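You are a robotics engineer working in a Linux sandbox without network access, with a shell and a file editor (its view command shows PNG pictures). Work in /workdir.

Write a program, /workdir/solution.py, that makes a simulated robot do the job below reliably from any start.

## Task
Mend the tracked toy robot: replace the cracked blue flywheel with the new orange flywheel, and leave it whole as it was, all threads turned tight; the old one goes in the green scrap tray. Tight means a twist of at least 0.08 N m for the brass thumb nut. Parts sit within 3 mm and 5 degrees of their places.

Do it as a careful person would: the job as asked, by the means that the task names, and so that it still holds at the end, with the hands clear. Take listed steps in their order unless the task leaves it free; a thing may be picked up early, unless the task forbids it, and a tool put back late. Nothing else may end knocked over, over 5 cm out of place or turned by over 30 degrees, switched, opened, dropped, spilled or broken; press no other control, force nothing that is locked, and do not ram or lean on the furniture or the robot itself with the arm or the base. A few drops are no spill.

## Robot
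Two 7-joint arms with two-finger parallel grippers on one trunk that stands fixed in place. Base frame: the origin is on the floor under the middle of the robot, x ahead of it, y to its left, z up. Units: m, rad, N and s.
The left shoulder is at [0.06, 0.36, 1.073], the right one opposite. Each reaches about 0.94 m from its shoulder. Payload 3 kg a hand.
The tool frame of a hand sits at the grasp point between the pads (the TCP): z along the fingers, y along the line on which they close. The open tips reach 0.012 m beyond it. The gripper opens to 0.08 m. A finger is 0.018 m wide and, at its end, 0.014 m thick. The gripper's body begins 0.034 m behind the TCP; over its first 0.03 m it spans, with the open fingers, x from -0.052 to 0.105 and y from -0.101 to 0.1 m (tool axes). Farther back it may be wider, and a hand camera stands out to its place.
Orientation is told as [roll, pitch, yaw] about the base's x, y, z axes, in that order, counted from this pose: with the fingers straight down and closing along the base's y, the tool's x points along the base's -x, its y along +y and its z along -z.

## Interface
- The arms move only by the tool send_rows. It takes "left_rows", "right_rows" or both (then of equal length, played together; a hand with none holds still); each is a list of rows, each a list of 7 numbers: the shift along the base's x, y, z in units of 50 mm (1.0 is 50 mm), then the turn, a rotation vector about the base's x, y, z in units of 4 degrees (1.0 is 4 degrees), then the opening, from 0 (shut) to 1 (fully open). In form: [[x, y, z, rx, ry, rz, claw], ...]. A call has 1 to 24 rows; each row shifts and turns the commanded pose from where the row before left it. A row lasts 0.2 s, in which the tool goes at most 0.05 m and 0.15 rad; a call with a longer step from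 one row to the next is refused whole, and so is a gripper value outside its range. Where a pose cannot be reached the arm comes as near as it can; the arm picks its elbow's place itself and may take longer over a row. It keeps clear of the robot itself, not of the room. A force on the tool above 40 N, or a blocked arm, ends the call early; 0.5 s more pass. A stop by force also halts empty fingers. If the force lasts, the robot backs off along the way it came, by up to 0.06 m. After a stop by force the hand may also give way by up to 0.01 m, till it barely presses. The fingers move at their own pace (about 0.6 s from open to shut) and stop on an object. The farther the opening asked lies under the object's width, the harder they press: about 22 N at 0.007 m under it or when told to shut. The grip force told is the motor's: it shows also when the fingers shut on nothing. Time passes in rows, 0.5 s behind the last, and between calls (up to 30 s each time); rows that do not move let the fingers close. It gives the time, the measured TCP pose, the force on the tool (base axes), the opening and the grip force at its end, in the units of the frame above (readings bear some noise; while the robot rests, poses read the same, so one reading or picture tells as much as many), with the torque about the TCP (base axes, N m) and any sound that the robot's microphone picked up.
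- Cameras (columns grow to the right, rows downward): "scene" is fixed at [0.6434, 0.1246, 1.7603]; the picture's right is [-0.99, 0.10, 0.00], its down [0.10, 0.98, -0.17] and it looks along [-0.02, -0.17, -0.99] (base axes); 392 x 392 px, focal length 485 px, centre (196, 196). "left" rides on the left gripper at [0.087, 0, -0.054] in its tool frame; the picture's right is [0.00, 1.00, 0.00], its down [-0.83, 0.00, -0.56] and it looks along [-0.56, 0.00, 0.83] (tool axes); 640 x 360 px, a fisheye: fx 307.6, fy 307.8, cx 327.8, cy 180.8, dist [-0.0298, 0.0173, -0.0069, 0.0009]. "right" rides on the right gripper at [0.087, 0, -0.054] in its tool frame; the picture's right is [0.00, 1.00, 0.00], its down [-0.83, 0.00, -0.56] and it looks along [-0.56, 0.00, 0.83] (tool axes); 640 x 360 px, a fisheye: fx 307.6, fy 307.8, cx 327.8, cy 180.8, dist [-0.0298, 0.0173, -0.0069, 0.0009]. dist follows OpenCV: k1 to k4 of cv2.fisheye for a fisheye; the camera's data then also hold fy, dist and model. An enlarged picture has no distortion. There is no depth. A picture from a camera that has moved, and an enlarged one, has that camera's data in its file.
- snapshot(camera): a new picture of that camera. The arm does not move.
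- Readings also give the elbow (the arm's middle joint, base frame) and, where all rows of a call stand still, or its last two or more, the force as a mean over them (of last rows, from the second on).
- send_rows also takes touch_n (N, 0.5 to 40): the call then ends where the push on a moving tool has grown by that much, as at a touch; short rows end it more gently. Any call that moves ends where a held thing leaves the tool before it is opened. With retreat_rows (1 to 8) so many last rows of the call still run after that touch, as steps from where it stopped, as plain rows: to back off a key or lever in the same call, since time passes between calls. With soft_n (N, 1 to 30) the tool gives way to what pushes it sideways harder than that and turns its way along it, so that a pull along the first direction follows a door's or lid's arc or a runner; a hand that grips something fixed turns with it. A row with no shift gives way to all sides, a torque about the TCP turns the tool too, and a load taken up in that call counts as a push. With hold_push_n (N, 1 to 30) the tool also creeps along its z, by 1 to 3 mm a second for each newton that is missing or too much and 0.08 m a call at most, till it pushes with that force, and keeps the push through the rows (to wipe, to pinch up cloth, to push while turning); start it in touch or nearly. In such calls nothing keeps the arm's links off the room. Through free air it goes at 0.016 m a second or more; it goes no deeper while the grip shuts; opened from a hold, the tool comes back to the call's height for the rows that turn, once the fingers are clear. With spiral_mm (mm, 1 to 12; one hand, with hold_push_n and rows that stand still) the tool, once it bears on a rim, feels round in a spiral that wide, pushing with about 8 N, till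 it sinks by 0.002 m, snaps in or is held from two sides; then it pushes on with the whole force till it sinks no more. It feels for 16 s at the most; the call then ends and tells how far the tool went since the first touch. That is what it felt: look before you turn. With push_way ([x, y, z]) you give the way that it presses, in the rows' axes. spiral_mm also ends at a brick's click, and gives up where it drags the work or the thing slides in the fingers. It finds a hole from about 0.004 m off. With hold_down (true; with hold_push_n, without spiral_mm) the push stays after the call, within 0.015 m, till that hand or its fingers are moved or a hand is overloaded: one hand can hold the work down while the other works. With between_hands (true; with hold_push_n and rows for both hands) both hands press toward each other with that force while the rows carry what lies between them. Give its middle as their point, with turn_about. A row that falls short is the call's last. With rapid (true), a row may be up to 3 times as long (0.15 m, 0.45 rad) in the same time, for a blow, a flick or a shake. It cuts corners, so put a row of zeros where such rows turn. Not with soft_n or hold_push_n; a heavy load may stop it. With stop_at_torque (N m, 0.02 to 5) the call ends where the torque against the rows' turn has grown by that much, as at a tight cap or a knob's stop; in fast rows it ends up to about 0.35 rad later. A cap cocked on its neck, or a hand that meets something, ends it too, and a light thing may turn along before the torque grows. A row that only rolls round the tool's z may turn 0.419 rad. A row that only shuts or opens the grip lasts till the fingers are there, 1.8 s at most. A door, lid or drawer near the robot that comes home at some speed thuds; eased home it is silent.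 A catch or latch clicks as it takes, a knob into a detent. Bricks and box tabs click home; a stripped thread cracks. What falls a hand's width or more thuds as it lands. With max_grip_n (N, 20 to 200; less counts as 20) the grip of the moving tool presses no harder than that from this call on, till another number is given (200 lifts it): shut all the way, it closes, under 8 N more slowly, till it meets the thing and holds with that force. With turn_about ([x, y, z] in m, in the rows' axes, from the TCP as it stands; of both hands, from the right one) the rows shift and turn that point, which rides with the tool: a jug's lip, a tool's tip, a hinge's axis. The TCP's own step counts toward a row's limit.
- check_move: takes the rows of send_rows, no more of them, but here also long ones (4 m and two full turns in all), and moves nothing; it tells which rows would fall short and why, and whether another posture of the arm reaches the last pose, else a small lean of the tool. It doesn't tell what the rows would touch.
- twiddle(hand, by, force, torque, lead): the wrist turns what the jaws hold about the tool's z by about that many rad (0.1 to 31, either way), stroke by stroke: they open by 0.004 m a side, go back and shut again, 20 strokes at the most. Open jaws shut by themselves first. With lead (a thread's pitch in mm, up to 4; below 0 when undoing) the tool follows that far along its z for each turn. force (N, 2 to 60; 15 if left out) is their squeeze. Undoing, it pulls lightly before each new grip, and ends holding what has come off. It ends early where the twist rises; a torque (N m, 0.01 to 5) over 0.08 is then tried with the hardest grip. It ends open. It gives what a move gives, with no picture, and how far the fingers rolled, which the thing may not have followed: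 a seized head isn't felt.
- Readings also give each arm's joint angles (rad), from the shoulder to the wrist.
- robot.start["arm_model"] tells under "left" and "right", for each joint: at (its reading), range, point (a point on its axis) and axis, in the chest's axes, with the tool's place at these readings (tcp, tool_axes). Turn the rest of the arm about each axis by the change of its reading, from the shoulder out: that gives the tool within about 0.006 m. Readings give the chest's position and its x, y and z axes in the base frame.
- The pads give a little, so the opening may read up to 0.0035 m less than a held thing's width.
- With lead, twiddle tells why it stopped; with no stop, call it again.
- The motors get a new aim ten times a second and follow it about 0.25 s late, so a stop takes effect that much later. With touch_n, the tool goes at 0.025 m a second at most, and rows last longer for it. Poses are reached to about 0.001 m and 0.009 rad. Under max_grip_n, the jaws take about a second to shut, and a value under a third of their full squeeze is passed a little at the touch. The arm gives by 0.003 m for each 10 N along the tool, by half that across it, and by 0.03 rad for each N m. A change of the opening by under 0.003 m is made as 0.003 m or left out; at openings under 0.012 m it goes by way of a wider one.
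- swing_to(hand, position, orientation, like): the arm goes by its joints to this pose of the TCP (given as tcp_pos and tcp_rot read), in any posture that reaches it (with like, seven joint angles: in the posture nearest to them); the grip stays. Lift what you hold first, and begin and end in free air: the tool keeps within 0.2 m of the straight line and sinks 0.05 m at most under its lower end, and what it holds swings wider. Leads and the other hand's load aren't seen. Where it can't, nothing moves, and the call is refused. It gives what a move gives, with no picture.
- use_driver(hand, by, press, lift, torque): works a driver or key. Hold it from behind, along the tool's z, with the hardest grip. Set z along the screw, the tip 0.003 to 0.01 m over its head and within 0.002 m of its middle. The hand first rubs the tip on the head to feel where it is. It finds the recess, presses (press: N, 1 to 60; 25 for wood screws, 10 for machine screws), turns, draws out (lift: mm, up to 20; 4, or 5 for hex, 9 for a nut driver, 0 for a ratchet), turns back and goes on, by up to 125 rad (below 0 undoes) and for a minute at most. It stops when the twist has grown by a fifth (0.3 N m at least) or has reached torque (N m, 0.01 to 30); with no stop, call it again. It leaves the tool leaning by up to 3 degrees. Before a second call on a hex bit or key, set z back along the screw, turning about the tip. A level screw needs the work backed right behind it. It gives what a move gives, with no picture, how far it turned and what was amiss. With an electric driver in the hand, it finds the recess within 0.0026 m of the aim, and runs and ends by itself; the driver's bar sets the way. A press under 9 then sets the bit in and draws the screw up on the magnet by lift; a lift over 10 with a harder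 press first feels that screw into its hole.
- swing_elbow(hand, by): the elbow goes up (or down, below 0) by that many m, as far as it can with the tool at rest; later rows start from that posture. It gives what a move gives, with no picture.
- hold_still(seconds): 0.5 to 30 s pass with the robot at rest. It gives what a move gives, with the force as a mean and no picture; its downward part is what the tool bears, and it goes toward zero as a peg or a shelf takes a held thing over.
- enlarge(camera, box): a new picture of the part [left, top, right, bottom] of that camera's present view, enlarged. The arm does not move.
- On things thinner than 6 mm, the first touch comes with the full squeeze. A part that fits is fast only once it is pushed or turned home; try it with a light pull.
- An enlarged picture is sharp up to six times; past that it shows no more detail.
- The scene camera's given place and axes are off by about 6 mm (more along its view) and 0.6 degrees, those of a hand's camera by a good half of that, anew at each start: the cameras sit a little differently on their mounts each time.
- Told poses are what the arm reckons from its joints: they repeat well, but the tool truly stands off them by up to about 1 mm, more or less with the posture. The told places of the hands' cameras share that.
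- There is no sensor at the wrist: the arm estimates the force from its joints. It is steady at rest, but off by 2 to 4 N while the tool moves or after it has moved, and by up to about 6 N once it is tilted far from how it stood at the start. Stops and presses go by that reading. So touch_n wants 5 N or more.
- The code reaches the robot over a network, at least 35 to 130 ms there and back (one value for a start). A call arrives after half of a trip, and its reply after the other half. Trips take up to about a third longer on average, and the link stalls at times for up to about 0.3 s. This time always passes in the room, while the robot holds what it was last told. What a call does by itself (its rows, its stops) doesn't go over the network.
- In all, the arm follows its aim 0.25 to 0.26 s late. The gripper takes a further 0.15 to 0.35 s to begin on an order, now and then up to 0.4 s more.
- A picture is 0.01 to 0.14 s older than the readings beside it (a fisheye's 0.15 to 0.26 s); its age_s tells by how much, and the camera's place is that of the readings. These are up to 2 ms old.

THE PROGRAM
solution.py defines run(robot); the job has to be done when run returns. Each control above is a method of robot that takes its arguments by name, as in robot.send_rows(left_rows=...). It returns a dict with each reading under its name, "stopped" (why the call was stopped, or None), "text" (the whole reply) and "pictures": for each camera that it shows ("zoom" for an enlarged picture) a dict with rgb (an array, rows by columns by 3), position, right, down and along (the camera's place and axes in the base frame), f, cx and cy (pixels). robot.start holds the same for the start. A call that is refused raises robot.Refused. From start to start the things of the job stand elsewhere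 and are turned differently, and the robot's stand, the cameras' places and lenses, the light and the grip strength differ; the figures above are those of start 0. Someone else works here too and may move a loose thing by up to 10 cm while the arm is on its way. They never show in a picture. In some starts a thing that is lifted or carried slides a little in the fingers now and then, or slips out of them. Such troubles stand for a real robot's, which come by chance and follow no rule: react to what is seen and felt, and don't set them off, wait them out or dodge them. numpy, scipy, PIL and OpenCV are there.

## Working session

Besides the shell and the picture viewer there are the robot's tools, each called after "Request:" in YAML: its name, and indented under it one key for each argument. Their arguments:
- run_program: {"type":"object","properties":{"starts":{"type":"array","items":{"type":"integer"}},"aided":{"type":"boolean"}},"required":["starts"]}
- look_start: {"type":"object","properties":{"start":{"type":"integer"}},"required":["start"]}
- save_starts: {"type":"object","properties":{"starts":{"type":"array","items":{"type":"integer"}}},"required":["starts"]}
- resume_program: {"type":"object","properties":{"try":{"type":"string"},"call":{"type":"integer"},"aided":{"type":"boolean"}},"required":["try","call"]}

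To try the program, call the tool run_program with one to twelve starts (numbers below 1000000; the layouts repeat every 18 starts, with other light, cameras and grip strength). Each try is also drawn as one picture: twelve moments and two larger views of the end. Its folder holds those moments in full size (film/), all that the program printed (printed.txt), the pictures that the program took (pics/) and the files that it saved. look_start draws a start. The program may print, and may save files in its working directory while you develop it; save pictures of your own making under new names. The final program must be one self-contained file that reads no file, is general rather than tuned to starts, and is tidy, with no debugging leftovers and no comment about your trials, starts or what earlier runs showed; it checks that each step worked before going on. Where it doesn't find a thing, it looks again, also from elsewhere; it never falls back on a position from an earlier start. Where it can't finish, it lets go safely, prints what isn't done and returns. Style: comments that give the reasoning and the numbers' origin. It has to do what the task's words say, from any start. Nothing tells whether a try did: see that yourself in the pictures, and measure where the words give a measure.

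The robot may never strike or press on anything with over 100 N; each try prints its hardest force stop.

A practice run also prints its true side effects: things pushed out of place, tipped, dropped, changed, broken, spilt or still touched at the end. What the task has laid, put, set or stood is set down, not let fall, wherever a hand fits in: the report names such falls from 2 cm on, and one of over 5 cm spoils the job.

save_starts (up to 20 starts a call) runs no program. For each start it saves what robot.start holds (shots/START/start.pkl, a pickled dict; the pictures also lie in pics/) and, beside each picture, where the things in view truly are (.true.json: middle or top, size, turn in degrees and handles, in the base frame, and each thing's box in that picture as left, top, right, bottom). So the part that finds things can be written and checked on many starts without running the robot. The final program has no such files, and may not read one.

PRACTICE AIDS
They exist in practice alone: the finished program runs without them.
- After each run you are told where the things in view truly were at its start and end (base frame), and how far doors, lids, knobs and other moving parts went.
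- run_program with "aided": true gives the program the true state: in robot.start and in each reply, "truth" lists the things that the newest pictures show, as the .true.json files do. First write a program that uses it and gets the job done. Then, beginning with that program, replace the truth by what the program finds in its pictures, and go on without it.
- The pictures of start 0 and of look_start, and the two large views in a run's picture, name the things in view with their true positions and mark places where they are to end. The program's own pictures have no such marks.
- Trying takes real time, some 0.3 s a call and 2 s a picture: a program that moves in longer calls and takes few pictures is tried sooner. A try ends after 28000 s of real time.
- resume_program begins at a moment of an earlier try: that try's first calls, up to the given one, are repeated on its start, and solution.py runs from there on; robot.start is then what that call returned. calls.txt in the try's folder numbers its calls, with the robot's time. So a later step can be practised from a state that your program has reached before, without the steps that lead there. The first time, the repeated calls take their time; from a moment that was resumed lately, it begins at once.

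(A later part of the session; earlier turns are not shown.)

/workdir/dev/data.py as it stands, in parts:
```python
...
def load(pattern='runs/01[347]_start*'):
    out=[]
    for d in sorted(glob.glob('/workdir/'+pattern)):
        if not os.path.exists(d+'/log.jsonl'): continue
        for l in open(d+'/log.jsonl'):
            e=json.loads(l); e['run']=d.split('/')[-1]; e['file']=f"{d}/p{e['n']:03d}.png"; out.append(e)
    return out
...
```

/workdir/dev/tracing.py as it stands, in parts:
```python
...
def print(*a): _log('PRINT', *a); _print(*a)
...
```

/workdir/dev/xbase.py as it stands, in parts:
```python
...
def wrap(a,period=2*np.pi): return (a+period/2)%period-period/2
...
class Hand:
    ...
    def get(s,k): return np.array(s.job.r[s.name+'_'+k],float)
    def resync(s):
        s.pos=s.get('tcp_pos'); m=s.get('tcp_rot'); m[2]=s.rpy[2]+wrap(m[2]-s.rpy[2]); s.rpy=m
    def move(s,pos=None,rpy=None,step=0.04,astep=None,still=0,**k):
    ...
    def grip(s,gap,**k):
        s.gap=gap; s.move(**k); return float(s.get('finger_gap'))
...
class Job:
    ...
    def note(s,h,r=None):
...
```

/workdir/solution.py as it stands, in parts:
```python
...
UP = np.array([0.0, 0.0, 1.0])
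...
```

```bash
cd /workdir && cut -c1-260 runs/021_start0*/trace.txt | tail -120
```

```text
 407.5     choose_grip nut [Place([0.821, -0.131, 0.871])] -> Grip(right lean 0.00 yaw -0.62 w 0.024)
 407.5     close_on nut Grip(right lean 0.00 yaw -0.62 w 0.024)
 411.3       fit pic64 nut <[0.6896, -0.1198, 0.8146] yaw -5.6 tilt 0.2 s 0.93> off [0.0, 0.4, 0.3]
 414.8       fit pic65 nut <[0.6896, -0.1195, 0.8145] yaw -5.6 tilt 0.2 s 0.92> off [-0.1, 0.2, -0.0]
 417.8     fit pic66 nut <[0.6894, -0.12, 0.8226] yaw -5.3 tilt 1.1 s 0.95> off [-0.2, -0.4, 0.2]
 417.8     -> right
 417.8   choose_place right [Place([0.821, -0.131, 0.871])] -> [Place([0.821, -0.131, 0.871]) -0.1864]
 422.1   fit pic67 wheel <[0.822, -0.1313, 0.8566] yaw 68.4 tilt 0.1 s 0.93> off [0.0, -0.0, 0.7]
 422.1   inspect_stud right -> [0.8216, -0.1314, 0.8676]
 422.1   fit pic68 nut <[0.8199, -0.1319, 0.904] yaw 19.5 tilt 0.2 s 0.92> off [-0.1, -0.2, 0.2]
 429.5   fit pic69 nut <[0.8212, -0.1309, 0.8769] yaw 19.5 tilt 0.2 s 0.87> off [-0.1, -0.1, -0.2]
 431.4   STOP right stopped in row 5 (right hand): the force on the tool changed by as much as  goal [ 0.8219 -0.1309  0.8689  0.0251  0.0047 -0.1864  0.    ] at [ 0.8211 -0.1309  0.8771] F [ 0.8  0.  -0.4] gap 0.0232
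 431.4   lower_onto right [0.8216, -0.1314, 0.8766] -> True
 431.4   release right
 434.4   fit pic70 nut <[0.8211, -0.1309, 0.8762] yaw 19.5 tilt 0.2 s 0.90> off [-0.1, 0.1, -0.7]
 434.4 tighten
 436.5   over_nut -> [-0.4084 0.6916]
 436.5   fit pic71 nut <[0.8214, -0.1309, 0.8768] yaw 19.5 tilt 0.4 s 0.90> off [0.3, -0.0, 0.7]
 436.5   fit pic71 wheel <[0.822, -0.1308, 0.8563] yaw 66.5 tilt 0.2 s 0.84> off [-0.2, 0.5, -0.3]
 436.5   nut_rise -> 0.0061
 509.0   strokes -14.14 [-0.02, 0.01, -0.03, -0.0, -0.05, -0.0, -0.0, 0.01, 0.03, -0.0, -0.02, -0.0, 0.03] [39 n141 t-114 F-1 M-0.05] [-23 n78 t-114 F5 M-0.04] [-23 n78 t-114 F0 M-0.02] [39 n78 t-114 F0 M-0.04] [-23 n16 t-114 F5 M0.05] [-23 n16 t-114 F-1 M0.04
 509.0   fit pic72 nut <[0.8227, -0.131, 0.8747] yaw -2.8 tilt 0.2 s 0.87> off [1.3, -0.1, 0.2]
 509.0   fit pic72 wheel <[0.823, -0.131, 0.8564] yaw 63.9 tilt 0.0 s 0.86> off [-0.3, -0.1, 0.1]
 509.0   nut_rise -> 0.0039
 580.9   strokes -14.14 [-0.02, 0.02, -0.01, -0.0, -0.02, 0.01, -0.01, 0.02, -0.03, -0.01, -0.03, 0.01, 0.02] [40 n80 t-120 F-0 M-0.10] [-23 n20 t-120 F6 M0.06] [-23 n20 t-120 F-1 M0.08] [39 n20 t-120 F0 M-0.04] [-23 n-40 t-120 F8 M-0.01] [-23 n-40 t-120 F0 M-
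 580.9   fit pic73 nut <[0.8224, -0.1316, 0.8727] yaw -2.6 tilt 0.2 s 0.85> off [-0.3, -0.6, 0.2]
 580.9   fit pic73 wheel <[0.8223, -0.1312, 0.8565] yaw 58.3 tilt 0.1 s 0.82> off [-0.4, 0.4, 0.1]
 580.9   nut_rise -> 0.0018
 625.8   strokes -8.33 [-0.03, -0.02, -0.03, 0.01, -0.02, 0.01, -0.04, -0.01] [38 n23 t-123 F0 M-0.03] [-21 n-36 t-123 F6 M-0.04] [-21 n-36 t-123 F-0 M-0.01] [38 n-36 t-123 F-0 M-0.17] [-21 n-95 t-123 F3 M0.03] [-21 n-95 t-123 F1 M0.05] [38 n-94 t-124 F1 M-0.1
 625.8   fit pic74 nut <[0.8239, -0.1289, 0.8708] yaw 2.7 tilt 0.3 s 0.88> off [1.5, 2.7, -0.5]
 625.8   fit pic74 wheel <[0.824, -0.1288, 0.856] yaw 58.9 tilt 0.1 s 0.84> off [0.2, -0.3, -0.5]
 625.8   nut_rise -> 0.0004
 631.9   strokes -0.30 [-0.03] [17 n-89 t-126 F-0 M0.00] [0 n-100 t-126 F12 M-0.03] [0 n-100 t-126 F0 M0.00] [-0 n-100 t-126 F-0 M0.00]
 637.2   strokes -0.30 [-0.0] [17 n-100 t-126 F-0 M0.03] [-0 n-118 t-126 F10 M-0.02] [-0 n-118 t-126 F-0 M-0.02] [-0 n-118 t-126 F-1 M0.04]
 642.5   strokes -0.30 [0.01] [17 n-117 t-126 F-1 M0.00] [-0 n-130 t-126 F11 M0.01] [-0 n-130 t-126 F-1 M0.00] [-0 n-130 t-126 F-1 M-0.05]
 648.5   strokes -0.30 [-0.01] [17 n-130 t-126 F-1 M-0.07] [-0 n-148 t-126 F11 M0.02] [-0 n-148 t-126 F-1 M0.03] [-0 n-148 t-126 F-1 M0.01]
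 654.3   strokes -0.30 [-0.02] [17 n-148 t-126 F0 M-0.12] [-0 n-159 t-126 F10 M-0.04] [-0 n-159 t-126 F-0 M-0.02] [-0 n-159 t-126 F-1 M-0.10]
 659.6   strokes -0.30 [-0.0] [17 n-159 t-126 F0 M-0.03] [-0 n-177 t-126 F12 M-0.06] [-0 n-177 t-126 F-0 M-0.06] [-0 n-177 t-126 F-0 M-0.03]
 665.3   strokes -0.30 [-0.02] [17 n-176 t-126 F0 M-0.02] [-0 n170 t-126 F11 M-0.04] [-0 n170 t-126 F-0 M-0.02] [-0 n170 t-126 F-0 M-0.03]
 670.7   strokes -0.30 [0.06] [17 n169 t-126 F-1 M0.01] [0 n154 t-126 F12 M-0.07] [0 n154 t-126 F-0 M-0.13] [-1 n154 t-126 F-1 M-0.05]
 676.2   strokes -0.30 [0.12] [17 n154 t-126 F1 M-0.02] [0 n142 t-126 F10 M0.10] [0 n142 t-126 F-1 M-0.02] [0 n142 t-126 F-1 M-0.02]
 681.2   strokes -0.22 [0.01] [15 n143 t-127 F-0 M0.01] [2 n142 t-127 F8 M0.04] [2 n142 t-127 F-0 M0.03] [2 n142 t-127 F-1 M-0.09]
 686.7   strokes -0.30 [0.08] [17 n142 t-127 F-1 M-0.04] [-0 n142 t-128 F8 M0.13] [-0 n142 t-128 F-1 M0.05] [-0 n142 t-128 F-0 M0.02]
 692.4   strokes -0.30 [-0.01] [17 n142 t-128 F-0 M0.05] [-0 n143 t-129 F8 M0.13] [-0 n143 t-129 F-0 M0.14] [-0 n143 t-129 F-0 M0.01]
 697.8   strokes -0.30 [-0.01] [17 n143 t-129 F-1 M0.11] [-0 n142 t-129 F8 M0.14] [-0 n142 t-129 F1 M0.15] [-0 n142 t-129 F-2 M-0.04]
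 703.3   strokes -0.30 [-0.05] [17 n142 t-129 F0 M-0.05] [-0 n142 t-130 F8 M-0.08] [-0 n142 t-130 F-0 M-0.03] [-0 n142 t-130 F-1 M-0.11]
 708.5   strokes -0.30 [-0.02] [17 n142 t-130 F-1 M0.08] [-0 n141 t-131 F9 M-0.02] [-0 n142 t-131 F1 M0.00] [-0 n142 t-131 F0 M-0.08]
 713.7   strokes -0.30 [0.03] [17 n142 t-131 F-1 M0.03] [0 n141 t-135 F8 M0.00] [0 n140 t-134 F-0 M-0.03] [-0 n140 t-134 F-0 M0.00]
 719.4   strokes -0.30 [0.18] [17 n140 t-134 F-1 M0.05] [0 n139 t-141 F7 M0.16] [0 n139 t-141 F-1 M-0.02] [-0 n139 t-141 F-0 M0.00]
 724.3   strokes -0.22 [0.06] [15 n139 t-141 F0 M0.03] [2 n140 t-148 F7 M0.05] [2 n140 t-148 F-0 M-0.01] [2 n140 t-148 F-1 M-0.03]
 729.6   strokes -0.30 [0.08] [17 n140 t-148 F0 M-0.06] [0 n139 t-151 F7 M0.07] [0 n139 t-151 F-0 M-0.01] [-0 n139 t-151 F-2 M0.06]
 734.9   strokes -0.30 [0.17] [17 n140 t-152 F-1 M-0.06] [0 n139 t-153 F8 M0.12] [0 n139 t-153 F0 M-0.05] [-0 n139 t-153 F0 M0.04]
 740.3   strokes -0.22 [-0.01] [15 n139 t-153 F0 M-0.16] [2 n139 t-153 F9 M0.02] [2 n139 t-153 F0 M0.03] [2 n139 t-153 F-0 M-0.05]
 745.8   strokes -0.30 [0.08] [17 n139 t-153 F-1 M0.01] [0 n140 t-155 F8 M0.13] [-0 n140 t-155 F-0 M0.05] [-0 n140 t-155 F-1 M0.06]
 750.9   strokes -0.30 [0.03] [17 n139 t-155 F0 M0.03] [0 n139 t-156 F8 M0.00] [0 n139 t-156 F-1 M-0.03] [-1 n139 t-156 F-1 M-0.11]
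 756.3   strokes -0.30 [0.06] [17 n139 t-156 F-0 M0.09] [-0 n140 t-159 F7 M0.08] [-0 n140 t-159 F0 M0.02] [-0 n140 t-159 F-1 M0.07]
 761.8   strokes -0.30 [0.1] [17 n140 t-159 F-0 M0.02] [0 n139 t-164 F8 M0.01] [0 n139 t-164 F-1 M-0.09] [-0 n139 t-164 F-0 M0.04]
 767.0   strokes -0.22 [0.04] [15 n139 t-164 F0 M0.12] [2 n139 t-169 F7 M0.06] [2 n139 t-169 F-0 M0.02] [2 n139 t-169 F-1 M-0.09]
 767.0 PRINT Trying to tighten the nut: the nut does not get tight.
 767.0 back_off
 768.5 tighten
 770.2   over_nut -> [-0.3570 0.6930]
 770.2   fit pic75 nut <[0.835, -0.1262, 0.8714] yaw -7.4 tilt 0.3 s 0.90> off [11.1, 2.7, 0.8]
 770.2   fit pic75 wheel <[0.8356, -0.1264, 0.857] yaw 14.9 tilt 0.2 s 0.87> off [0.5, -0.3, 1.0]
 770.2   nut_rise -> 0.0000
 777.7   strokes -0.30 [-0.02] [18 n139 t-169 F-0 M-0.09] [18 n139 t-169 F10 M-0.15] [18 n139 t-169 F-1 M-0.13] [18 n139 t-169 F-3 M0.02]
 783.1   strokes -0.30 [-0.01] [36 n139 t-169 F1 M0.02] [18 n139 t-169 F6 M-0.02] [18 n139 t-169 F0 M-0.01] [18 n139 t-169 F-0 M0.00]
 788.6   strokes -0.30 [-0.01] [35 n140 t-170 F-1 M0.01] [19 n139 t-173 F5 M-0.05] [19 n139 t-173 F-1 M-0.04] [19 n139 t-173 F-0 M0.00]
 794.3   strokes -0.30 [0.03] [36 n140 t-174 F-1 M-0.06] [19 n139 t178 F6 M-0.03] [19 n139 t178 F1 M-0.06] [18 n139 t178 F2 M-0.01]
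 799.8   strokes -0.30 [0.14] [35 n139 t178 F-0 M-0.07] [19 n139 t169 F6 M0.07] [19 n139 t169 F-0 M-0.07] [19 n139 t169 F-2 M0.02]
 805.3   strokes -0.22 [0.15] [33 n139 t169 F-1 M0.08] [21 n139 t169 F8 M0.22] [21 n139 t169 F-0 M0.07] [21 n139 t169 F0 M0.08]
 810.9   strokes -0.22 [0.08] [33 n139 t169 F2 M0.03] [21 n139 t168 F11 M0.02] [21 n139 t168 F-0 M-0.06] [21 n139 t168 F0 M0.04]
 812.5   fit pic76 nut <[0.8391, -0.1228, 0.871] yaw -0.0 tilt 0.3 s 0.93> off [4.1, 3.3, -0.1]
 812.5   fit pic76 wheel <[0.8391, -0.1222, 0.8565] yaw -5.6 tilt 0.2 s 0.88> off [-0.6, 0.9, -0.5]
 812.5   nut_rise -> 0.0001
 812.5   fit_flat pic77 toy <[0.8449, -0.125, 0.8676] yaw -90.0 tilt 0.0 s 0.21> off [5.4, -1.8, 0.0]
 812.5 lug_error -> 1.2506
 812.5 align_wheel
 812.5   lug_error -> 1.2506
 812.5 PRINT Trying to set the wheel's lugs straight: the hand has no room to turn the wheel.
 812.5 back_off
 812.5 lug_error -> 1.2506
 812.5 align_wheel
 812.5   lug_error -> 1.2506
 812.5 PRINT Trying to set the wheel's lugs straight: the hand has no room to turn the wheel.
 812.5 back_off
 812.5 lug_error -> 1.2506
 812.5 align_wheel
 812.5   lug_error -> 1.2506
 812.5 PRINT Trying to set the wheel's lugs straight: the hand has no room to turn the wheel.
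 812.5 back_off
 812.5 lug_error -> 1.2506
 812.5 align_wheel
 812.5   lug_error -> 1.2506
 812.5 PRINT Trying to set the wheel's lugs straight: the hand has no room to turn the wheel.
 812.5 back_off
 812.5 lug_error -> 1.2506
 812.5 align_wheel
 812.5   lug_error -> 1.2506
 812.5 PRINT Trying to set the wheel's lugs straight: the hand has no room to turn the wheel.
 812.5 back_off
 812.5 lug_error -> 1.2506
 812.5 align_wheel
 812.5   lug_error -> 1.2506
 812.5 PRINT Trying to set the wheel's lugs straight: the hand has no room to turn the wheel.
 812.5 back_off
 812.5 lug_error -> 1.2506
 812.5 align_wheel
 812.5   lug_error -> 1.2506
 812.5 PRINT Trying to set the wheel's lugs straight: the hand has no room to turn the wheel.
 812.5 back_off
 812.5 lug_error -> 1.2506
 812.5 align_wheel
 812.5   lug_error -> 1.2506
 812.5 PRINT Trying to set the wheel's lugs straight: the hand has no room to turn the wheel.
 812.5 back_off
 812.5 lug_error -> 1.2506
 813.8 STOP right None goal [ 0.4    -0.4199  1.1028  0.      0.      0.      0.036 ] at [ 0.8306 -0.1277  0.9192] F [ 0.4  1.8 -0.7] gap 0.0356
 813.8 PRINT Not done: could not set the wheel's lugs straight, nor do what comes after it.
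 813.8 END pictures 77 real 1054
```

```bash
cd /workdir && cat dev/x.py; sed -n 1,70p dev/xbase.py; head -5 runs/021_start0/calls.txt | cut -c1-200; awk '$0 ~ /62[3-7]\.[0-9] s/' runs/021_start0/calls.txt | cut -c1-200; for s in 0 2 3 16 17; do echo == $s; grep -m1 "strokes 1.20" runs/021_start$s/trace.txt | cut -c1-330; done
```

```text
def run(robot):
    j=Job(robot); h=min(j.hands,key=lambda h:h.pos[2]); h.gap=0.036; j.shot(h,'x'); c=j.at('nut'); y0=h.rpy[2]=0.5 if h.side>0 else 1.5
    h.resync(); h.move(rpy=[0,0,y0])
    def step(a,d,z=0.0115):
        h.move(c+z*UP); h.move(rpy=[0,0,y0]); h.grip(0); h.move(h.pos-d*UP); h.move(rpy=h.rpy+[0,0,a]); m=h.get('moment')[2]; f=h.get('force')[2]; zz=h.get('tcp_pos')[2]
        h.grip(0.036); k=j.known
        return f"{100*(m-h.get('moment')[2]):.0f}/{f-h.get('force')[2]:.0f}/{f:.0f} {k['toy']['yaw']:.0f} {wrap(k['nut']['yaw']-k['toy']['yaw'],360):.0f}"
    for a,d,z in((-0.12,0.006,0.0115),(-0.12,0.004,0.0095),(-0.2,0.006,0.0095),(-0.2,0.009,0.008),(-0.6,0.009,0.008),(0.1,0.009,0.008)):
        print(a,d,z,' | '.join(step(a,d,z) for k in range(6)))
    h.move(h.pos+0.05*UP)
import json
import numpy as np, cv2
from scipy.spatial.transform import Rotation
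DOWN=np.diag([-1.,1.,-1.]); UP=np.array([0,0,1.])
NAMES={'nut':'brass thumb nut','blue':'cracked blue flywheel','orange':'orange flywheel','tray':'green scrap tray','toy':'tracked toy robot','cup':'trophy cup'}
def tool_axes(rpy): return Rotation.from_euler('xyz',rpy).as_matrix()@DOWN
def wrap(a,period=2*np.pi): return (a+period/2)%period-period/2
def heading(a): return np.array([np.cos(a),np.sin(a),0.])
class Again(Exception): pass
class Hand:
    def __init__(s,job,name):
        s.job=job; s.robot=job.robot; s.name=name; s.side=1 if name=='left' else -1
        s.shoulder=np.array([0.06,0.36*s.side,1.073])
        s.pos=s.get('tcp_pos'); s.rpy=s.get('tcp_rot'); s.gap=0.08; s.parked=False
        s.cam={'f':308,'cx':328,'cy':181}
        s.calibrated=False
    def get(s,k): return np.array(s.job.r[s.name+'_'+k],float)
    def resync(s):
        s.pos=s.get('tcp_pos'); m=s.get('tcp_rot'); m[2]=s.rpy[2]+wrap(m[2]-s.rpy[2]); s.rpy=m
    def move(s,pos=None,rpy=None,step=0.04,astep=None,still=0,**k):
        pos=s.pos if pos is None else np.array(pos,float); rpy=s.rpy if rpy is None else np.array(rpy,float)
        d=np.linalg.norm(pos-s.pos)
        if astep is None: astep=0.4 if d<1e-9 and np.allclose(rpy[:2],0) and np.allclose(s.rpy[:2],0) else 0.14
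        n=int(max(1,np.ceil(d/step),np.ceil(np.abs(rpy-s.rpy).sum()/astep)))
        P=np.linspace(s.pos,pos,n+1); Q=np.linspace(s.rpy,rpy,n+1)
        P=np.vstack([P]+[P[-1:]]*still); Q=np.vstack([Q]+[Q[-1:]]*still); n+=still
        rows=[[*((P[i+1]-P[i])/0.05),*(np.degrees(Rotation.from_matrix(tool_axes(Q[i+1])@tool_axes(Q[i]).T).as_rotvec())/4),s.gap/0.08] for i in range(n)]
        for i in range(0,n,24):
            r=s.job.r=s.robot.send_rows(**{s.name+'_rows':np.array(rows[i:i+24]).tolist()},**k)
            s.job.note(s)
            j=min(n,i+24); mid=(Q[i]+Q[j])/2
            s.pos,s.rpy=P[j],Q[j]
            if r['stopped'] or np.linalg.norm(s.get('tcp_pos')-s.pos)>0.012:
                print('STOP',s.name,r['stopped'],s.pos,s.get('tcp_pos'),[l for l in r['text'].split('\n')[15:]])
                s.rpy=mid; s.resync(); return False
        if d>0.025 and s.pos[2]>0.89: s.pos=s.pos+0.4*(s.get('tcp_pos')-s.pos)
        return True
    def settle(s,p):
        s.move(p,step=0.01,still=1)
        for k in range(4):
            e=p-s.get('tcp_pos'); e[2]=0
            if np.linalg.norm(e)<0.0004: break
            s.move(s.pos+e,still=1)
        return k,np.round(e,4)
    def grip(s,gap,**k):
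        s.gap=gap; s.move(**k); return float(s.get('finger_gap'))
    def bearing(s,p): return np.arctan2(p[1]-s.shoulder[1],p[0]-s.shoulder[0])
    def yaws(s,p):
        b=s.bearing(p); return (b-3.45,b+1.75) if s.side>0 else (b-1.75,b+3.45)
    def spare(s,p,rpy):
        z=tool_axes(rpy)[:,2]; d=p-0.207*z-s.shoulder; a=d@z
        return 0.7194-np.hypot(a,np.linalg.norm(d-a*z)-0.088)
def hand_points(gap):
    f=[(x,s*(gap/2+y),z) for s in(1,-1) for x in(-.009,0,.009) for y,z in((0,.012),(.014,.012),(.014,-.005),(.024,-.022))]
    b=[(x,y,-.034) for x in(-.028,0,.028) for y in np.linspace(-.101,.101,15)]
    b+=[(-.052,y,-.045) for y in(-.05,-.025,0,.025,.05)]+[(x,y,-.036) for x in(.06,.08,.105) for y in(-.015,.015)]
    return np.array(f+b)
class Job:
    def __init__(s,robot):
        s.robot=robot; s.r=robot.start; s.known={}; s.log=open('log.jsonl','w'); s.npic=0
        s.hands=[Hand(s,'left'),Hand(s,'right')]; s.T=0.8; s.note(None)
    def note(s,h,r=None):
        r=r or s.r
        for t in r.get('truth',[]):
            for k,n in NAMES.items():
                if t['name']==n and 'centre' in t:
                    old=s.known.get(k)
                    s.known[k]=t
        if h is not None:
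            extra=[l for l in r['text'].split('\n') if not l.startswith(('left_','right_','chest','time_s','left joints','right joints'))]
1 2.4 s send_rows
2 4.2 s send_rows
3 4.3 s snapshot
4 4.7 s enlarge
5 8.8 s send_rows
384 623.6 s send_rows
385 625.0 s send_rows
386 625.8 s send_rows
387 625.9 s enlarge
== 0
  85.8   strokes 1.20 [0.0, 0.06, 0.01, 0.01] [-0 n0 t-117 F-0 M0.05] [17 n1 t-114 F8 M0.14] [17 n1 t-114 F-1 M0.14] [-0 n1 t-114 F-1 M0.05] [17 n17 t-114 F12 M-0.04] [17 n17 t-114 F0 M0.02] [-0 n17 t-114 F-0 M0.09] [17 n27 t-114 F6 M-0.02] [17 n27 t-114 F-1 M-0.01] [-0 n26 t-114 F-0 M0.05] [17 n43 t-114 F10 M0.03] [17 n43 t-114
== 2
  81.1   strokes 1.20 [0.03, -0.07, -0.09, 0.04] [-88 n0 t-145 F0 M0.04] [-70 n17 t-145 F16 M0.06] [-70 n17 t-145 F1 M0.09] [-88 n17 t-145 F-0 M0.10] [-71 n31 t-145 F16 M-0.08] [-71 n31 t-145 F1 M-0.15] [-88 n31 t-145 F-1 M-0.12] [-71 n48 t-145 F17 M0.10] [-71 n48 t-145 F1 M0.01] [-88 n48 t-145 F2 M-0.02] [-71 n62 t-145 F16 M0.0
== 3
  84.6   strokes 1.20 [0.1, 0.11, 0.1, -0.04] [-23 n0 t-178 F1 M-0.10] [-6 n6 t-178 F9 M-0.05] [-6 n6 t-178 F0 M0.05] [-23 n6 t-178 F0 M-0.03] [-6 n7 t-178 F8 M-0.19] [-6 n7 t-178 F1 M-0.08] [-23 n7 t-178 F3 M-0.11] [-6 n7 t-177 F8 M-0.18] [-6 n7 t-177 F1 M-0.08] [-23 n7 t-177 F2 M-0.08] [-6 n9 t-177 F9 M-0.06] [-6 n9 t-177 F2 M
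== 16
  99.3   strokes 1.20 [0.07, 0.11, 0.04, 0.03] [-89 n0 t-120 F-1 M0.07] [-72 n3 t-120 F10 M-0.03] [-72 n3 t-120 F-1 M0.04] [-89 n3 t-120 F-1 M0.13] [-72 n4 t-120 F9 M-0.02] [-72 n4 t-120 F-0 M0.09] [-89 n4 t-120 F0 M0.01] [-72 n14 t-120 F11 M0.09] [-72 n14 t-120 F-1 M0.13] [-89 n14 t-120 F-0 M0.09] [-72 n31 t-120 F14 M0.05] [-72
== 17
  81.8   strokes 1.20 [0.04, 0.08, -0.02, 0.04] [-86 n0 t-88 F1 M-0.02] [-69 n4 t-83 F7 M-0.29] [-69 n4 t-83 F0 M-0.25] [-86 n5 t-83 F0 M-0.17] [-68 n21 t-82 F13 M0.00] [-68 n21 t-82 F1 M0.08] [-86 n21 t-82 F2 M0.04] [-69 n38 t-82 F11 M-0.13] [-69 n38 t-82 F-0 M-0.15] [-86 n39 t-83 F0 M-0.24] [-69 n56 t-83 F12 M-0.08] [-69 n56 t
```

```bash
cd /workdir && python3 - <<'E'
import pickle,glob
for r in sorted(glob.glob('runs/02[01]*')):
    f=open(r+'/pics.pkl','rb'); out=[]
    while True:
        try: e=pickle.load(f)
        except EOFError: break
        g=[v for k,v in e['read'].items() if 'grasp' in k]
        if g and g[0]>5: out.append(g[0])
    print(r,out)
E
for s in 3 16 17; do echo == $s; grep "strokes -0\.[23]" runs/021_start$s/trace.txt | cut -c1-110 | tail -9; done; echo == 2;  grep "strokes -0\.[23]" runs/021_start2/trace.txt | cut -c1-110 | sed -n 6,24p
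```

```text
runs/020_start1 [27.5, 27.4, 27.3, 26.9, 26.2, 26.2, 27.1, 27.0, 27.0, 27.0, 26.5, 26.7, 27.1, 27.1, 26.8]
runs/021_start0 [22.1, 21.9, 22.2, 22.1, 21.9, 21.9, 22.2, 22.1, 21.5, 22.3, 22.3, 22.3, 21.3, 22.3, 22.0, 22.0, 21.6]
runs/021_start16 [32.4, 32.2, 32.0, 31.9, 31.9, 31.5, 31.5, 31.8, 32.2, 32.2, 32.0, 32.0, 32.0, 31.8, 30.4, 30.4, 32.0, 31.9, 31.9, 31.9, 32.8, 32.3, 31.8, 31.8, 31.6]
runs/021_start17 [30.3, 30.6, 30.1, 30.1, 30.2, 30.4, 30.4, 30.3, 30.2, 30.1, 29.9, 29.9, 29.9, 29.8, 30.1, 29.9, 29.9, 30.4]
runs/021_start2 [40.4, 40.2, 39.2, 39.8, 40.4, 40.4, 40.1, 39.9, 39.9, 39.9, 40.1, 39.7, 40.1, 40.1, 39.8]
runs/021_start3 [21.2, 21.2, 20.9, 21.1, 18.7, 18.7, 20.8, 20.3, 20.3, 20.3, 19.9, 20.8, 20.9, 20.9, 20.9]
runs/021_start7 []
== 3
 573.5   strokes -0.30 [-0.0] [-4 n170 t-167 F2 M-0.10] [-21 n161 t-167 F12 M0.14] [-21 n161 t-167 F1 M0.14] [
 578.2   strokes -0.30 [-0.02] [-4 n161 t-167 F1 M-0.09] [-21 n144 t-167 F12 M0.10] [-21 n144 t-167 F0 M0.12] 
 584.0   strokes -0.30 [-0.02] [-4 n144 t-166 F0 M-0.05] [-21 n129 t-167 F14 M-0.06] [-21 n128 t-166 F1 M-0.04
 589.3   strokes -0.30 [-0.02] [-4 n128 t-166 F-0 M-0.03] [-21 n110 t-166 F14 M0.09] [-21 n110 t-166 F2 M0.11]
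 594.7   strokes -0.30 [-0.0] [-4 n112 t-167 F0 M-0.04] [-21 n101 t-167 F12 M0.07] [-21 n101 t-167 F2 M0.07] [
 600.1   strokes -0.30 [0.05] [-4 n101 t-167 F2 M-0.13] [-21 n91 t-167 F10 M0.05] [-21 n91 t-167 F1 M0.00] [-2
 605.6   strokes -0.30 [0.16] [-4 n91 t-167 F-1 M-0.12] [-21 n78 t-169 F10 M0.23] [-21 n78 t-169 F0 M0.07] [-2
 610.9   strokes -0.22 [0.14] [-6 n78 t-169 F1 M-0.01] [-19 n78 t-171 F9 M0.11] [-19 n78 t-171 F1 M-0.03] [-19
 616.0   strokes -0.22 [0.19] [-6 n78 t-171 F1 M0.03] [-19 n78 t-171 F10 M0.21] [-19 n78 t-171 F1 M0.02] [-19 
== 16
 499.6   strokes -0.30 [-0.04] [-72 n121 t-123 F0 M0.05] [-89 n108 t-123 F15 M-0.02] [-89 n108 t-123 F-0 M0.02
 505.2   strokes -0.30 [-0.0] [-71 n108 t-123 F0 M0.04] [-89 n89 t-123 F17 M-0.02] [-89 n88 t-123 F0 M-0.02] [
 510.7   strokes -0.30 [-0.0] [-72 n88 t-123 F1 M-0.01] [-89 n78 t-123 F14 M0.07] [-89 n78 t-123 F1 M0.07] [-8
 516.2   strokes -0.30 [0.06] [-71 n78 t-123 F0 M0.06] [-89 n61 t-123 F17 M0.04] [-89 n61 t-123 F1 M-0.02] [-8
 521.7   strokes -0.30 [0.04] [-71 n61 t-123 F0 M0.08] [-89 n49 t-123 F14 M0.07] [-89 n49 t-123 F0 M0.03] [-89
 527.2   strokes -0.30 [0.02] [-72 n48 t-123 F1 M0.00] [-88 n42 t-123 F13 M0.11] [-88 n42 t-123 F1 M0.09] [-88
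 532.7   strokes -0.30 [0.1] [-71 n42 t-123 F0 M-0.02] [-89 n33 t-126 F16 M0.11] [-89 n33 t-126 F1 M0.01] [-89
 538.2   strokes -0.22 [0.19] [-74 n33 t-126 F0 M0.06] [-86 n33 t-129 F13 M0.28] [-86 n33 t-129 F1 M0.09] [-87
 543.8   strokes -0.22 [0.23] [-74 n33 t-129 F0 M-0.08] [-86 n33 t-131 F13 M0.26] [-86 n33 t-131 F1 M0.03] [-8
== 17
 467.0   strokes -0.30 [0.07] [-69 n129 t-75 F-0 M0.06] [-86 n115 t-75 F15 M0.19] [-86 n115 t-75 F-0 M0.12] [-
 472.1   strokes -0.30 [0.2] [-69 n115 t-75 F1 M0.03] [-86 n101 t-78 F12 M0.40] [-86 n101 t-78 F0 M0.20] [-86 
 477.7   strokes -0.22 [0.2] [-71 n101 t-78 F0 M0.02] [-83 n101 t-78 F10 M0.33] [-84 n101 t-78 F-1 M0.13] [-84
 483.2   strokes -0.22 [0.22] [-71 n101 t-78 F1 M0.09] [-83 n101 t-79 F12 M0.32] [-84 n101 t-79 F1 M0.10] [-84
== 2
 418.0   strokes -0.30 [-0.06] [-70 n-75 t-148 F-0 M0.03] [-87 n-93 t-148 F20 M0.19] [-87 n-93 t-148 F1 M0.25]
 424.5   strokes -0.30 [-0.05] [-70 n-93 t-148 F2 M-0.03] [-87 n-107 t-148 F15 M-0.03] [-87 n-107 t-148 F-2 M0
 430.4   strokes -0.30 [0.1] [-70 n-107 t-148 F1 M0.05] [-87 n-125 t-148 F17 M0.16] [-87 n-125 t-148 F0 M0.06]
 435.6   strokes -0.22 [0.01] [-73 n-124 t-148 F3 M-0.01] [-85 n-134 t-148 F18 M0.23] [-85 n-134 t-148 F-0 M0.
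 441.2   strokes -0.30 [0.23] [-70 n-134 t-148 F1 M0.16] [-87 n-151 t-148 F22 M0.18] [-87 n-151 t-148 F2 M-0.0
 446.7   strokes -0.22 [-0.13] [-73 n-151 t-148 F1 M0.16] [-85 n-162 t-148 F22 M0.09] [-85 n-162 t-148 F2 M0.2
 452.3   strokes -0.30 [-0.04] [-70 n-162 t-148 F2 M0.03] [-88 n-180 t-148 F20 M0.07] [-88 n-180 t-148 F0 M0.1
 457.5   strokes -0.30 [0.14] [-70 n-180 t-148 F2 M-0.08] [-87 n165 t-148 F18 M0.23] [-87 n165 t-148 F-1 M0.09
 462.9   strokes -0.22 [0.03] [-73 n165 t-148 F1 M0.16] [-85 n162 t-148 F17 M0.21] [-85 n162 t-148 F0 M0.18] [
 467.9   strokes -0.30 [0.03] [-70 n162 t-148 F1 M0.07] [-87 n148 t-148 F19 M0.27] [-87 n148 t-148 F0 M0.24] [
 473.4   strokes -0.30 [0.19] [-70 n148 t-148 F0 M0.06] [-87 n148 t-159 F11 M0.15] [-87 n148 t-159 F0 M-0.04] 
 478.7   strokes -0.22 [0.15] [-73 n148 t-159 F0 M0.09] [-85 n148 t-159 F15 M0.20] [-85 n148 t-159 F0 M0.05] [
 483.9   strokes -0.22 [0.07] [-73 n148 t-159 F2 M0.12] [-85 n148 t-159 F15 M0.08] [-85 n148 t-159 F1 M0.01] [
 489.8   strokes -0.30 [0.17] [-70 n148 t-159 F1 M0.22] [-87 n148 t-159 F12 M0.27] [-87 n148 t-159 F-0 M0.10] 
 495.6   strokes -0.22 [-0.01] [-73 n148 t-159 F-0 M-0.04] [-85 n148 t-159 F18 M0.08] [-85 n148 t-159 F2 M0.09
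 500.6   strokes -0.30 [0.21] [-70 n148 t-159 F-0 M0.17] [-87 n148 t-159 F12 M0.22] [-87 n148 t-159 F-0 M0.01]
 506.3   strokes -0.22 [0.08] [-72 n148 t-159 F-0 M0.03] [-85 n148 t-159 F13 M0.18] [-85 n148 t-159 F-1 M0.10]
 511.7   strokes -0.30 [0.19] [-70 n148 t-159 F1 M0.27] [-87 n148 t-159 F13 M0.24] [-87 n148 t-159 F0 M0.05] [
 516.6   strokes -0.22 [0.12] [-72 n148 t-159 F4 M-0.04] [-85 n148 t-159 F16 M0.23] [-85 n148 t-159 F1 M0.11] 
```

```bash
cd /workdir && sed -n 70,100p dev/xbase.py; cat > dev/x.py <<'E'
def run(robot):
    j=Job(robot); h=j.hands[1]; h.gap=0.036; j.r=robot.hold_still(seconds=0.5); j.note(None); h.resync()
    def st():
        k=j.known; return f"t{k['toy']['yaw']:.1f} n{wrap(k['nut']['yaw']-k['toy']['yaw'],360):.1f} w{wrap(k['orange']['yaw']-k['toy']['yaw'],360):.1f}"
    def c(): return np.array([*j.known['nut']['centre'][:2],0.856+0.012])
    print(st(),c())
    def step(y0,a,above,d):
        p=c(); h.move(p+above*UP); h.move(rpy=[0,0,y0]); h.grip(0); h.move(p-d*UP); f0=h.get('force')[2]; h.move(rpy=h.rpy+[0,0,a]); m=h.get('moment')[2]; f=h.get('force')[2]; zz=h.get('tcp_pos')[2]
        g=h.get('grasp_force'); h.grip(0.036); f2=h.get('force')[2]; m2=h.get('moment')[2]; h.move(p+0.003*UP)
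        print(f"a{a} F {f0:.0f} {f:.0f} {f2:.0f} M {m:.2f} {m2:.2f} {h.get('moment')[2]:.2f} g{g:.0f} z{zz:.4f}",st(), [l for l in j.r['text'].split('\n') if 'sound' in l or 'heard' in l])
    for k in range(10): step(0.45,-0.6,0.002,0.006)
    print([round(float(robot.hold_still(seconds=0.5)['right_moment'][2]),2) for k in range(6)],[round(float(robot.hold_still(seconds=2)['right_moment'][2]),2) for k in range(4)])
    for gap,d,a in ((0.036,0.003,0.5),(0.036,0.003,-0.5),(0.03,0.002,0.5),(0.03,0.004,0.1),(0.03,0.004,-0.06)):
        p=c(); h.grip(gap); h.move(rpy=[0,0,0.15-a/2]); h.move(p-d*UP); h.move(rpy=h.rpy+[0,0,a]); f=h.get('force')[2]; h.move(p+0.003*UP); print('wheel',gap,d,np.degrees(a).round(1),f,st())
    h.gap=0.036
    for k in range(4): step(-0.15,0.6,0.002,0.006)
    h.move(h.pos+0.05*UP)
E
cat dev/xbase.py dev/x.py > solution.py
```

```text
            extra=[l for l in r['text'].split('\n') if not l.startswith(('left_','right_','chest','time_s','left joints','right joints'))]
            if extra: print(r['time_s'],'EXTRA',extra)
    def at(s,k): return np.array(s.known[k]['centre'])
    def yaw(s,k): return np.radians(s.known[k]['yaw'])
    def shot(s,h,tag,centre=None,half=0.04):
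        if h=='scene':
            r=s.robot.snapshot(camera='scene'); p=r['pictures']['scene']
        elif centre is None:
            r=s.robot.snapshot(camera=h.name); p=r['pictures'][h.name]
        else:
            R=tool_axes(h.get('tcp_rot')); q=R.T@(centre-h.get('tcp_pos'))-[0.087,0,-0.054]
            v=np.array([[0,1,0],[-.827,0,-.562],[-.562,0,.827]])@q; c=h.cam
            th=np.arctan2(np.hypot(*v[:2]),v[2]); uv=c['f']*th*v[:2]/np.hypot(*v[:2])+[c['cx'],c['cy']]
            w=min(179,max(54,c['f']*half/np.linalg.norm(v))); uv=np.clip(uv,w,[640-w,360-w])
            r=s.robot.enlarge(camera=h.name,box=[int(uv[0]-w),int(uv[1]-w),int(uv[0]+w),int(uv[1]+w)]); p=r['pictures']['zoom']
        s.note(None,r); s.npic+=1
        cv2.imwrite(f'p{s.npic:03d}.png',p['rgb'][...,::-1])
        e={'n':s.npic,'tag':tag,'cam':{k:(v.tolist() if hasattr(v,'tolist') else v) for k,v in p.items() if k!='rgb'},'truth':s.known}
        if h!='scene': e.update(hand=h.name,tcp=h.get('tcp_pos').tolist(),rot=h.get('tcp_rot').tolist(),gap=float(h.get('finger_gap')))
        s.log.write(json.dumps(e)+'\n'); s.log.flush()
    def say(s,tag,h,*ks):
        print(f"{s.r['time_s']:.0f} {tag} {h.name} p={h.get('tcp_pos').tolist()} r={h.get('tcp_rot').tolist()} Fz={h.get('force')[2]} gap={h.get('finger_gap')} gf={h.get('grasp_force')} |",' | '.join(f"{k} {s.known[k]['centre']} {s.known[k]['yaw']} {s.known[k]['tilt']}" for k in ks))
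    def stud(s):
        p=s.at('toy')*[1,1,0]-0.0045*heading(s.yaw('toy'))+[0,0,s.T+0.067]
        for k in('blue','orange'):
            if np.linalg.norm(s.at(k)-p+0.016*UP)<0.003: p[:2]=s.at(k)[:2]
        return p
    def obstacles(s,skip=()):
        o=[]; T=s.T; st=s.stud()
        o+=[(*(st+d*heading(s.yaw('toy')))[:2],0.04,T+0.038) for d in(-0.025,0,0.035)]
        if 'stud' not in skip: o.append((*st[:2],0.03,T+0.07))
```

Request:
resume_program:
  try: "021_start0"
  call: 386
  aided: true

```text
start 0: the program ran to its end; ended at 771 s after 135 calls; force stops 0; side effects: none; picture: runs/022_start0/film.png
truly, at the start (base frame, m): tracked toy robot middle [0.819, -0.135, 0.833], turned -117.0 degrees; orange flywheel middle [0.726, 0.2, 0.805], turned 54.0 degrees; brass thumb nut middle [0.821, -0.131, 0.863], turned -117.0 degrees; cracked blue flywheel middle [0.821, -0.131, 0.851], turned -117.0 degrees; green scrap tray top [0.693, -0.004, 0.804], turned 94.0 degrees; green scrap tray middle [0.693, -0.004, 0.813], turned 94.0 degrees
truly, at the end (base frame, m): tracked toy robot middle [0.827, -0.133, 0.833], turned 139.0 degrees; orange flywheel middle [0.83, -0.137, 0.851], turned -42.0 degrees; brass thumb nut middle [0.83, -0.136, 0.864], turned 42.0 degrees; cracked blue flywheel middle [0.695, -0.003, 0.809], turned -94.0 degrees; green scrap tray top [0.693, -0.004, 0.804], turned 94.0 degrees; red score dial middle [1.003, -0.127, 0.817], turned to 0.0 degrees (shut 0.0, open 200.0); blue score dial middle [1.003, -0.218, 0.817], turned to 0.0 degrees (shut 0.0, open 200.0); green scrap tray middle [0.693, -0.004, 0.813], turned 94.0 degrees; trophy cup middle [0.985, 0.0, 0.853], turned -100.0 degrees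; index card middle [1.15, -0.17, 0.8], turned -87.0 degrees; marker pen middle [1.23, -0.065, 0.809], turned -8.0 degrees
truly, parts that move: red score dial turns from 0 (shut) to 200 (open) degrees: 0 at the start, 0 to 0 on the way, 0 at the end; blue score dial turns from 0 (shut) to 200 (open) degrees: 0 at the start, 0 to 0 on the way, 0 at the end; white flipper toy robot rear wheels turns from 0 (shut) to 360 (open) degrees: -0 at the start, -0 to -0 on the way, -0 at the end; white flipper toy robot front wheels turns from 0 (shut) to 360 (open) degrees: -0 at the start, -0 to -0 on the way, -0 at the end; grey scoop of the white robot turns from 0 (shut) to 70 (open) degrees: -0 at the start, -0 to -0 on the way, -0 at the end
t-126.0 n-89.0 w-177.0 [ 0.825 -0.131  0.868]
a-0.6 F 9 10 -0 M -0.04 -0.05 -0.13 g22 z0.8692 t-126.0 n-124.0 w-177.0 []
a-0.6 F 11 10 -0 M -0.02 -0.02 -0.06 g22 z0.8688 t-126.0 n-161.0 w-177.0 []
a-0.6 F 12 8 -1 M 0.00 0.02 -0.02 g21 z0.8695 t-126.0 n164.0 w-177.0 []
a-0.6 F 10 8 -0 M 0.14 -0.04 -0.03 g22 z0.8683 t-130.0 n139.0 w-177.0 []
a-0.6 F 12 10 -1 M 0.05 -0.10 -0.04 g21 z0.8704 t-143.0 n139.0 w-177.0 []
a-0.6 F 11 9 4 M 0.28 -0.09 -0.08 g22 z0.8683 t-158.0 n140.0 w175.0 []
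a-0.6 F 11 9 1 M 0.12 0.06 -0.07 g22 z0.8681 t-177.0 n139.0 w166.0 []
a-0.6 F 11 7 1 M 0.09 -0.02 -0.04 g22 z0.8682 t168.0 n140.0 w157.0 []
a-0.6 F 9 9 -0 M 0.01 -0.08 -0.03 g22 z0.8682 t148.0 n139.0 w151.0 []
a-0.6 F 13 11 -0 M 0.17 0.03 -0.10 g22 z0.8703 t139.0 n139.0 w150.0 []
[-0.1, -0.11, -0.11, -0.1, -0.11, -0.11] [-0.1, -0.12, -0.1, -0.11]
wheel 0.036 0.003 28.6 4.9 t139.0 n139.0 w178.0
wheel 0.036 0.003 -28.6 4.8 t139.0 n139.0 w149.0
wheel 0.03 0.002 28.6 3.2 t139.0 n139.0 w177.0
wheel 0.03 0.004 5.7 4.5 t139.0 n139.0 w-177.0
wheel 0.03 0.004 -3.4 5.2 t139.0 n139.0 w179.0
a0.6 F 12 10 0 M 0.07 0.08 0.02 g22 z0.8695 t138.0 n172.0 w-180.0 []
a0.6 F 11 9 -0 M -0.02 -0.03 -0.05 g22 z0.8694 t139.0 n-157.0 w179.0 []
a0.6 F 10 10 -0 M 0.01 0.01 -0.12 g22 z0.8691 t139.0 n-127.0 w179.0 []
a0.6 F 10 8 -2 M -0.04 -0.07 -0.09 g21 z0.8691 t139.0 n-97.0 w179.0 []
```

```bash
cd /workdir && cat > dev/x.py <<'E'
def run(robot):
    j=Job(robot); j.r=robot.hold_still(seconds=0.5); h=min(j.hands,key=lambda h:h.get('tcp_pos')[2]); h.gap=0.036; j.note(None); h.resync()
    def st():
        k=j.known; return f"t{k['toy']['yaw']:.0f} n{wrap(k['nut']['yaw']-k['toy']['yaw'],360):.0f} w{wrap(k['orange']['yaw']-k['toy']['yaw'],360):.0f}"
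    def c(): return np.array([*j.known['nut']['centre'][:2],0.856+0.012])
    print(st(),c()); mid=0.15 if h.side<0 else -1.4
    def step(a,above,F,**kw):
        p=c(); t0=j.r['time_s']; h.move(p+above*UP); h.move(rpy=[0,0,mid-a/2]); h.grip(0,**kw); m0=h.get('moment')[2]
        h.move(still=2,hold_push_n=F); f0=h.get('force')[2]; z0=h.get('tcp_pos')[2]
        h.move(rpy=h.rpy+[0,0,a],hold_push_n=F); m=h.get('moment')[2]; f=h.get('force')[2]; zz=h.get('tcp_pos')[2]
        g=h.get('grasp_force'); h.grip(0.036); f2=h.get('force')[2]; m2=h.get('moment')[2]; h.pos=h.get('tcp_pos'); h.move(p+0.003*UP)
        print(f"a{a} F {f0:.0f} {f:.0f} {f2:.0f} M {m0:.2f} {m:.2f} {m2:.2f} g{g:.0f} z{z0:.4f} {zz:.4f} {h.get('tcp_pos')[2]:.4f} dt{j.r['time_s']-t0:.1f}",st())
    for k in range(8): step(-0.6,0.002,20)
    for k in range(3): step(-0.6,0.002,26)
    for k in range(2): step(0.6,0.002,20)
    h.move(h.pos+0.05*UP)
E
cat dev/xbase.py dev/x.py > solution.py
```

```text
(no output)
```

Request:
resume_program:
  try: "021_start0"
  call: 386
  aided: true

```text
start 0: the program ran to its end; ended at 736 s after 93 calls; force stops 2, the hardest at 40 N; side effects: none; picture: runs/023_start0/film.png
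truly, at the start (base frame, m): tracked toy robot middle [0.819, -0.135, 0.833], turned -117.0 degrees; orange flywheel middle [0.726, 0.2, 0.805], turned 54.0 degrees; brass thumb nut middle [0.821, -0.131, 0.863], turned -117.0 degrees; cracked blue flywheel middle [0.821, -0.131, 0.851], turned -117.0 degrees; green scrap tray top [0.693, -0.004, 0.804], turned 94.0 degrees; green scrap tray middle [0.693, -0.004, 0.813], turned 94.0 degrees
truly, at the end (base frame, m): tracked toy robot middle [0.835, -0.135, 0.833], turned 163.0 degrees; orange flywheel middle [0.838, -0.136, 0.851], turned 96.0 degrees; brass thumb nut middle [0.839, -0.136, 0.863], turned 10.0 degrees; cracked blue flywheel middle [0.695, -0.003, 0.809], turned -94.0 degrees; green scrap tray top [0.693, -0.004, 0.804], turned 94.0 degrees; red score dial middle [1.003, -0.127, 0.817], turned to 0.0 degrees (shut 0.0, open 200.0); blue score dial middle [1.003, -0.218, 0.817], turned to 0.0 degrees (shut 0.0, open 200.0); trophy cup middle [0.985, 0.0, 0.853], turned -100.0 degrees; green scrap tray middle [0.693, -0.004, 0.813], turned 94.0 degrees; index card middle [1.15, -0.17, 0.8], turned -87.0 degrees; marker pen middle [1.23, -0.065, 0.809], turned -8.0 degrees
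truly, parts that move: red score dial turns from 0 (shut) to 200 (open) degrees: 0 at the start, 0 to 0 on the way, 0 at the end; blue score dial turns from 0 (shut) to 200 (open) degrees: 0 at the start, 0 to 0 on the way, 0 at the end
ardest at 40 N']
715.7 EXTRA ['stops so far: 2, the hardest at 40 N', 'stopped in row 2 (right hand): the force on the tool passed its limit at 40 N (the readings are from after the stop); the commanded pose is now the measured one']
STOP right stopped in row 2 (right hand): the force on the tool passed its limit at 40 N (the readings are from after the stop); the commanded pose is now the measured one [ 0.837 -0.135  0.87 ] [ 0.8364 -0.1356  0.8682] ['right_joint angles: [0.269, 1.237, 0.037, 0.607, -0.035, 1.285, 0.023]', 'right_elbow: [0.3731, -0.271, 1.0989]', "right joints allow a turn about the tool's z of: [2.094, -3.665]", 'chest position: [0.0, -0.0001, 1.0729]', 'chest axes: [[1.0, 0.0, 0.0], [0.0, 1.0, 0.0], [0.0, 0.0, 1.0]]', 'stops so far: 2, the hardest at 40 N', 'stopped in row 2 (right hand): the force on the tool passed its limit at 40 N (the readings are from after the stop); the commanded pose is now the measured one']
716.9 EXTRA ['stops so far: 2, the hardest at 40 N']
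717.8 EXTRA ['stops so far: 2, the hardest at 40 N']
a-0.6 F 26 1 2 M -0.10 0.08 0.02 g22 z0.8682 0.8682 0.8698 dt7.4 t162 n139 w-101
718.6 EXTRA ['stops so far: 2, the hardest at 40 N']
720.2 EXTRA ['stops so far: 2, the hardest at 40 N']
721.6 EXTRA ['stops so far: 2, the hardest at 40 N']
722.8 EXTRA ['stops so far: 2, the hardest at 40 N']
723.8 EXTRA ['stops so far: 2, the hardest at 40 N']
725.9 EXTRA ['stops so far: 2, the hardest at 40 N']
726.7 EXTRA ['stops so far: 2, the hardest at 40 N']
a0.6 F 20 19 0 M -0.01 0.02 0.05 g22 z0.8683 0.8684 0.8682 dt8.9 t163 n173 w-68
727.5 EXTRA ['stops so far: 2, the hardest at 40 N']
728.8 EXTRA ['stops so far: 2, the hardest at 40 N']
730.0 EXTRA ['stops so far: 2, the hardest at 40 N']
731.4 EXTRA ['stops so far: 2, the hardest at 40 N']
732.4 EXTRA ['stops so far: 2, the hardest at 40 N']
734.0 EXTRA ['stops so far: 2, the hardest at 40 N']
734.9 EXTRA ['stops so far: 2, the hardest at 40 N']
a0.6 F 19 19 -0 M -0.09 -0.05 0.07 g22 z0.8680 0.8682 0.8682 dt8.2 t163 n-153 w-68
735.9 EXTRA ['stops so far: 2, the hardest at 40 N']
STOP right None [ 0.839 -0.136  0.921] [ 0.8349 -0.1362  0.9044] ['right_joint angles: [0.271, 1.251, 0.037, 0.489, -0.04, 1.401, -0.162]', 'right_elbow: [0.3729, -0.2701, 1.0941]', "right joints allow a turn about the tool's z of: [0.0, 0.0]", 'chest position: [0.0001, 0.0001, 1.0728]', 'chest axes: [[1.0, 0.0, -0.0001], [0.0, 1.0, 0.0], [0.0001, 0.0, 1.0]]', 'stops so far: 2, the hardest at 40 N']
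```

```bash
cd /workdir && grep -v "EXTRA\|^STOP" runs/023_start0/printed.txt | cut -c1-200; grep -c STOP runs/023_start0/printed.txt
```

```text
t-126 n-89 w-177 [ 0.825 -0.131  0.868]
a-0.6 F 16 19 0 M -0.14 0.16 -0.01 g22 z0.8683 0.8682 0.8682 dt9.3 t-126 n-124 w149
a-0.6 F 21 20 2 M 0.03 0.13 -0.09 g22 z0.8682 0.8681 0.8682 dt7.7 t-127 n-157 w150
a-0.6 F 20 21 3 M -0.15 0.12 -0.03 g23 z0.8682 0.8681 0.8681 dt7.3 t-127 n169 w150
a-0.6 F 21 20 -1 M -0.12 0.36 0.00 g22 z0.8681 0.8681 0.8681 dt8.1 t-130 n140 w155
a-0.6 F 20 19 -0 M -0.15 0.22 0.03 g22 z0.8681 0.8681 0.8684 dt8.2 t-157 n139 w-178
a-0.6 F 20 22 -0 M -0.05 0.09 -0.03 g22 z0.8684 0.8681 0.8682 dt8.4 t-164 n139 w-168
a-0.6 F 21 19 2 M 0.03 0.08 -0.07 g21 z0.8682 0.8682 0.8681 dt7.7 t-174 n139 w-156
a-0.6 F 20 22 -0 M -0.06 0.26 0.05 g22 z0.8683 0.8683 0.8682 dt8.3 t178 n139 w-142
a-0.6 F 27 26 -1 M 0.01 0.29 0.03 g22 z0.8681 0.8680 0.8682 dt9.6 t171 n139 w-134
a-0.6 F 27 25 0 M -0.02 0.15 0.08 g22 z0.8683 0.8683 0.8682 dt8.9 t164 n139 w-126
a-0.6 F 26 1 2 M -0.10 0.08 0.02 g22 z0.8682 0.8682 0.8698 dt7.4 t162 n139 w-101
a0.6 F 20 19 0 M -0.01 0.02 0.05 g22 z0.8683 0.8684 0.8682 dt8.9 t163 n173 w-68
a0.6 F 19 19 -0 M -0.09 -0.05 0.07 g22 z0.8680 0.8682 0.8682 dt8.2 t163 n-153 w-68
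3
```

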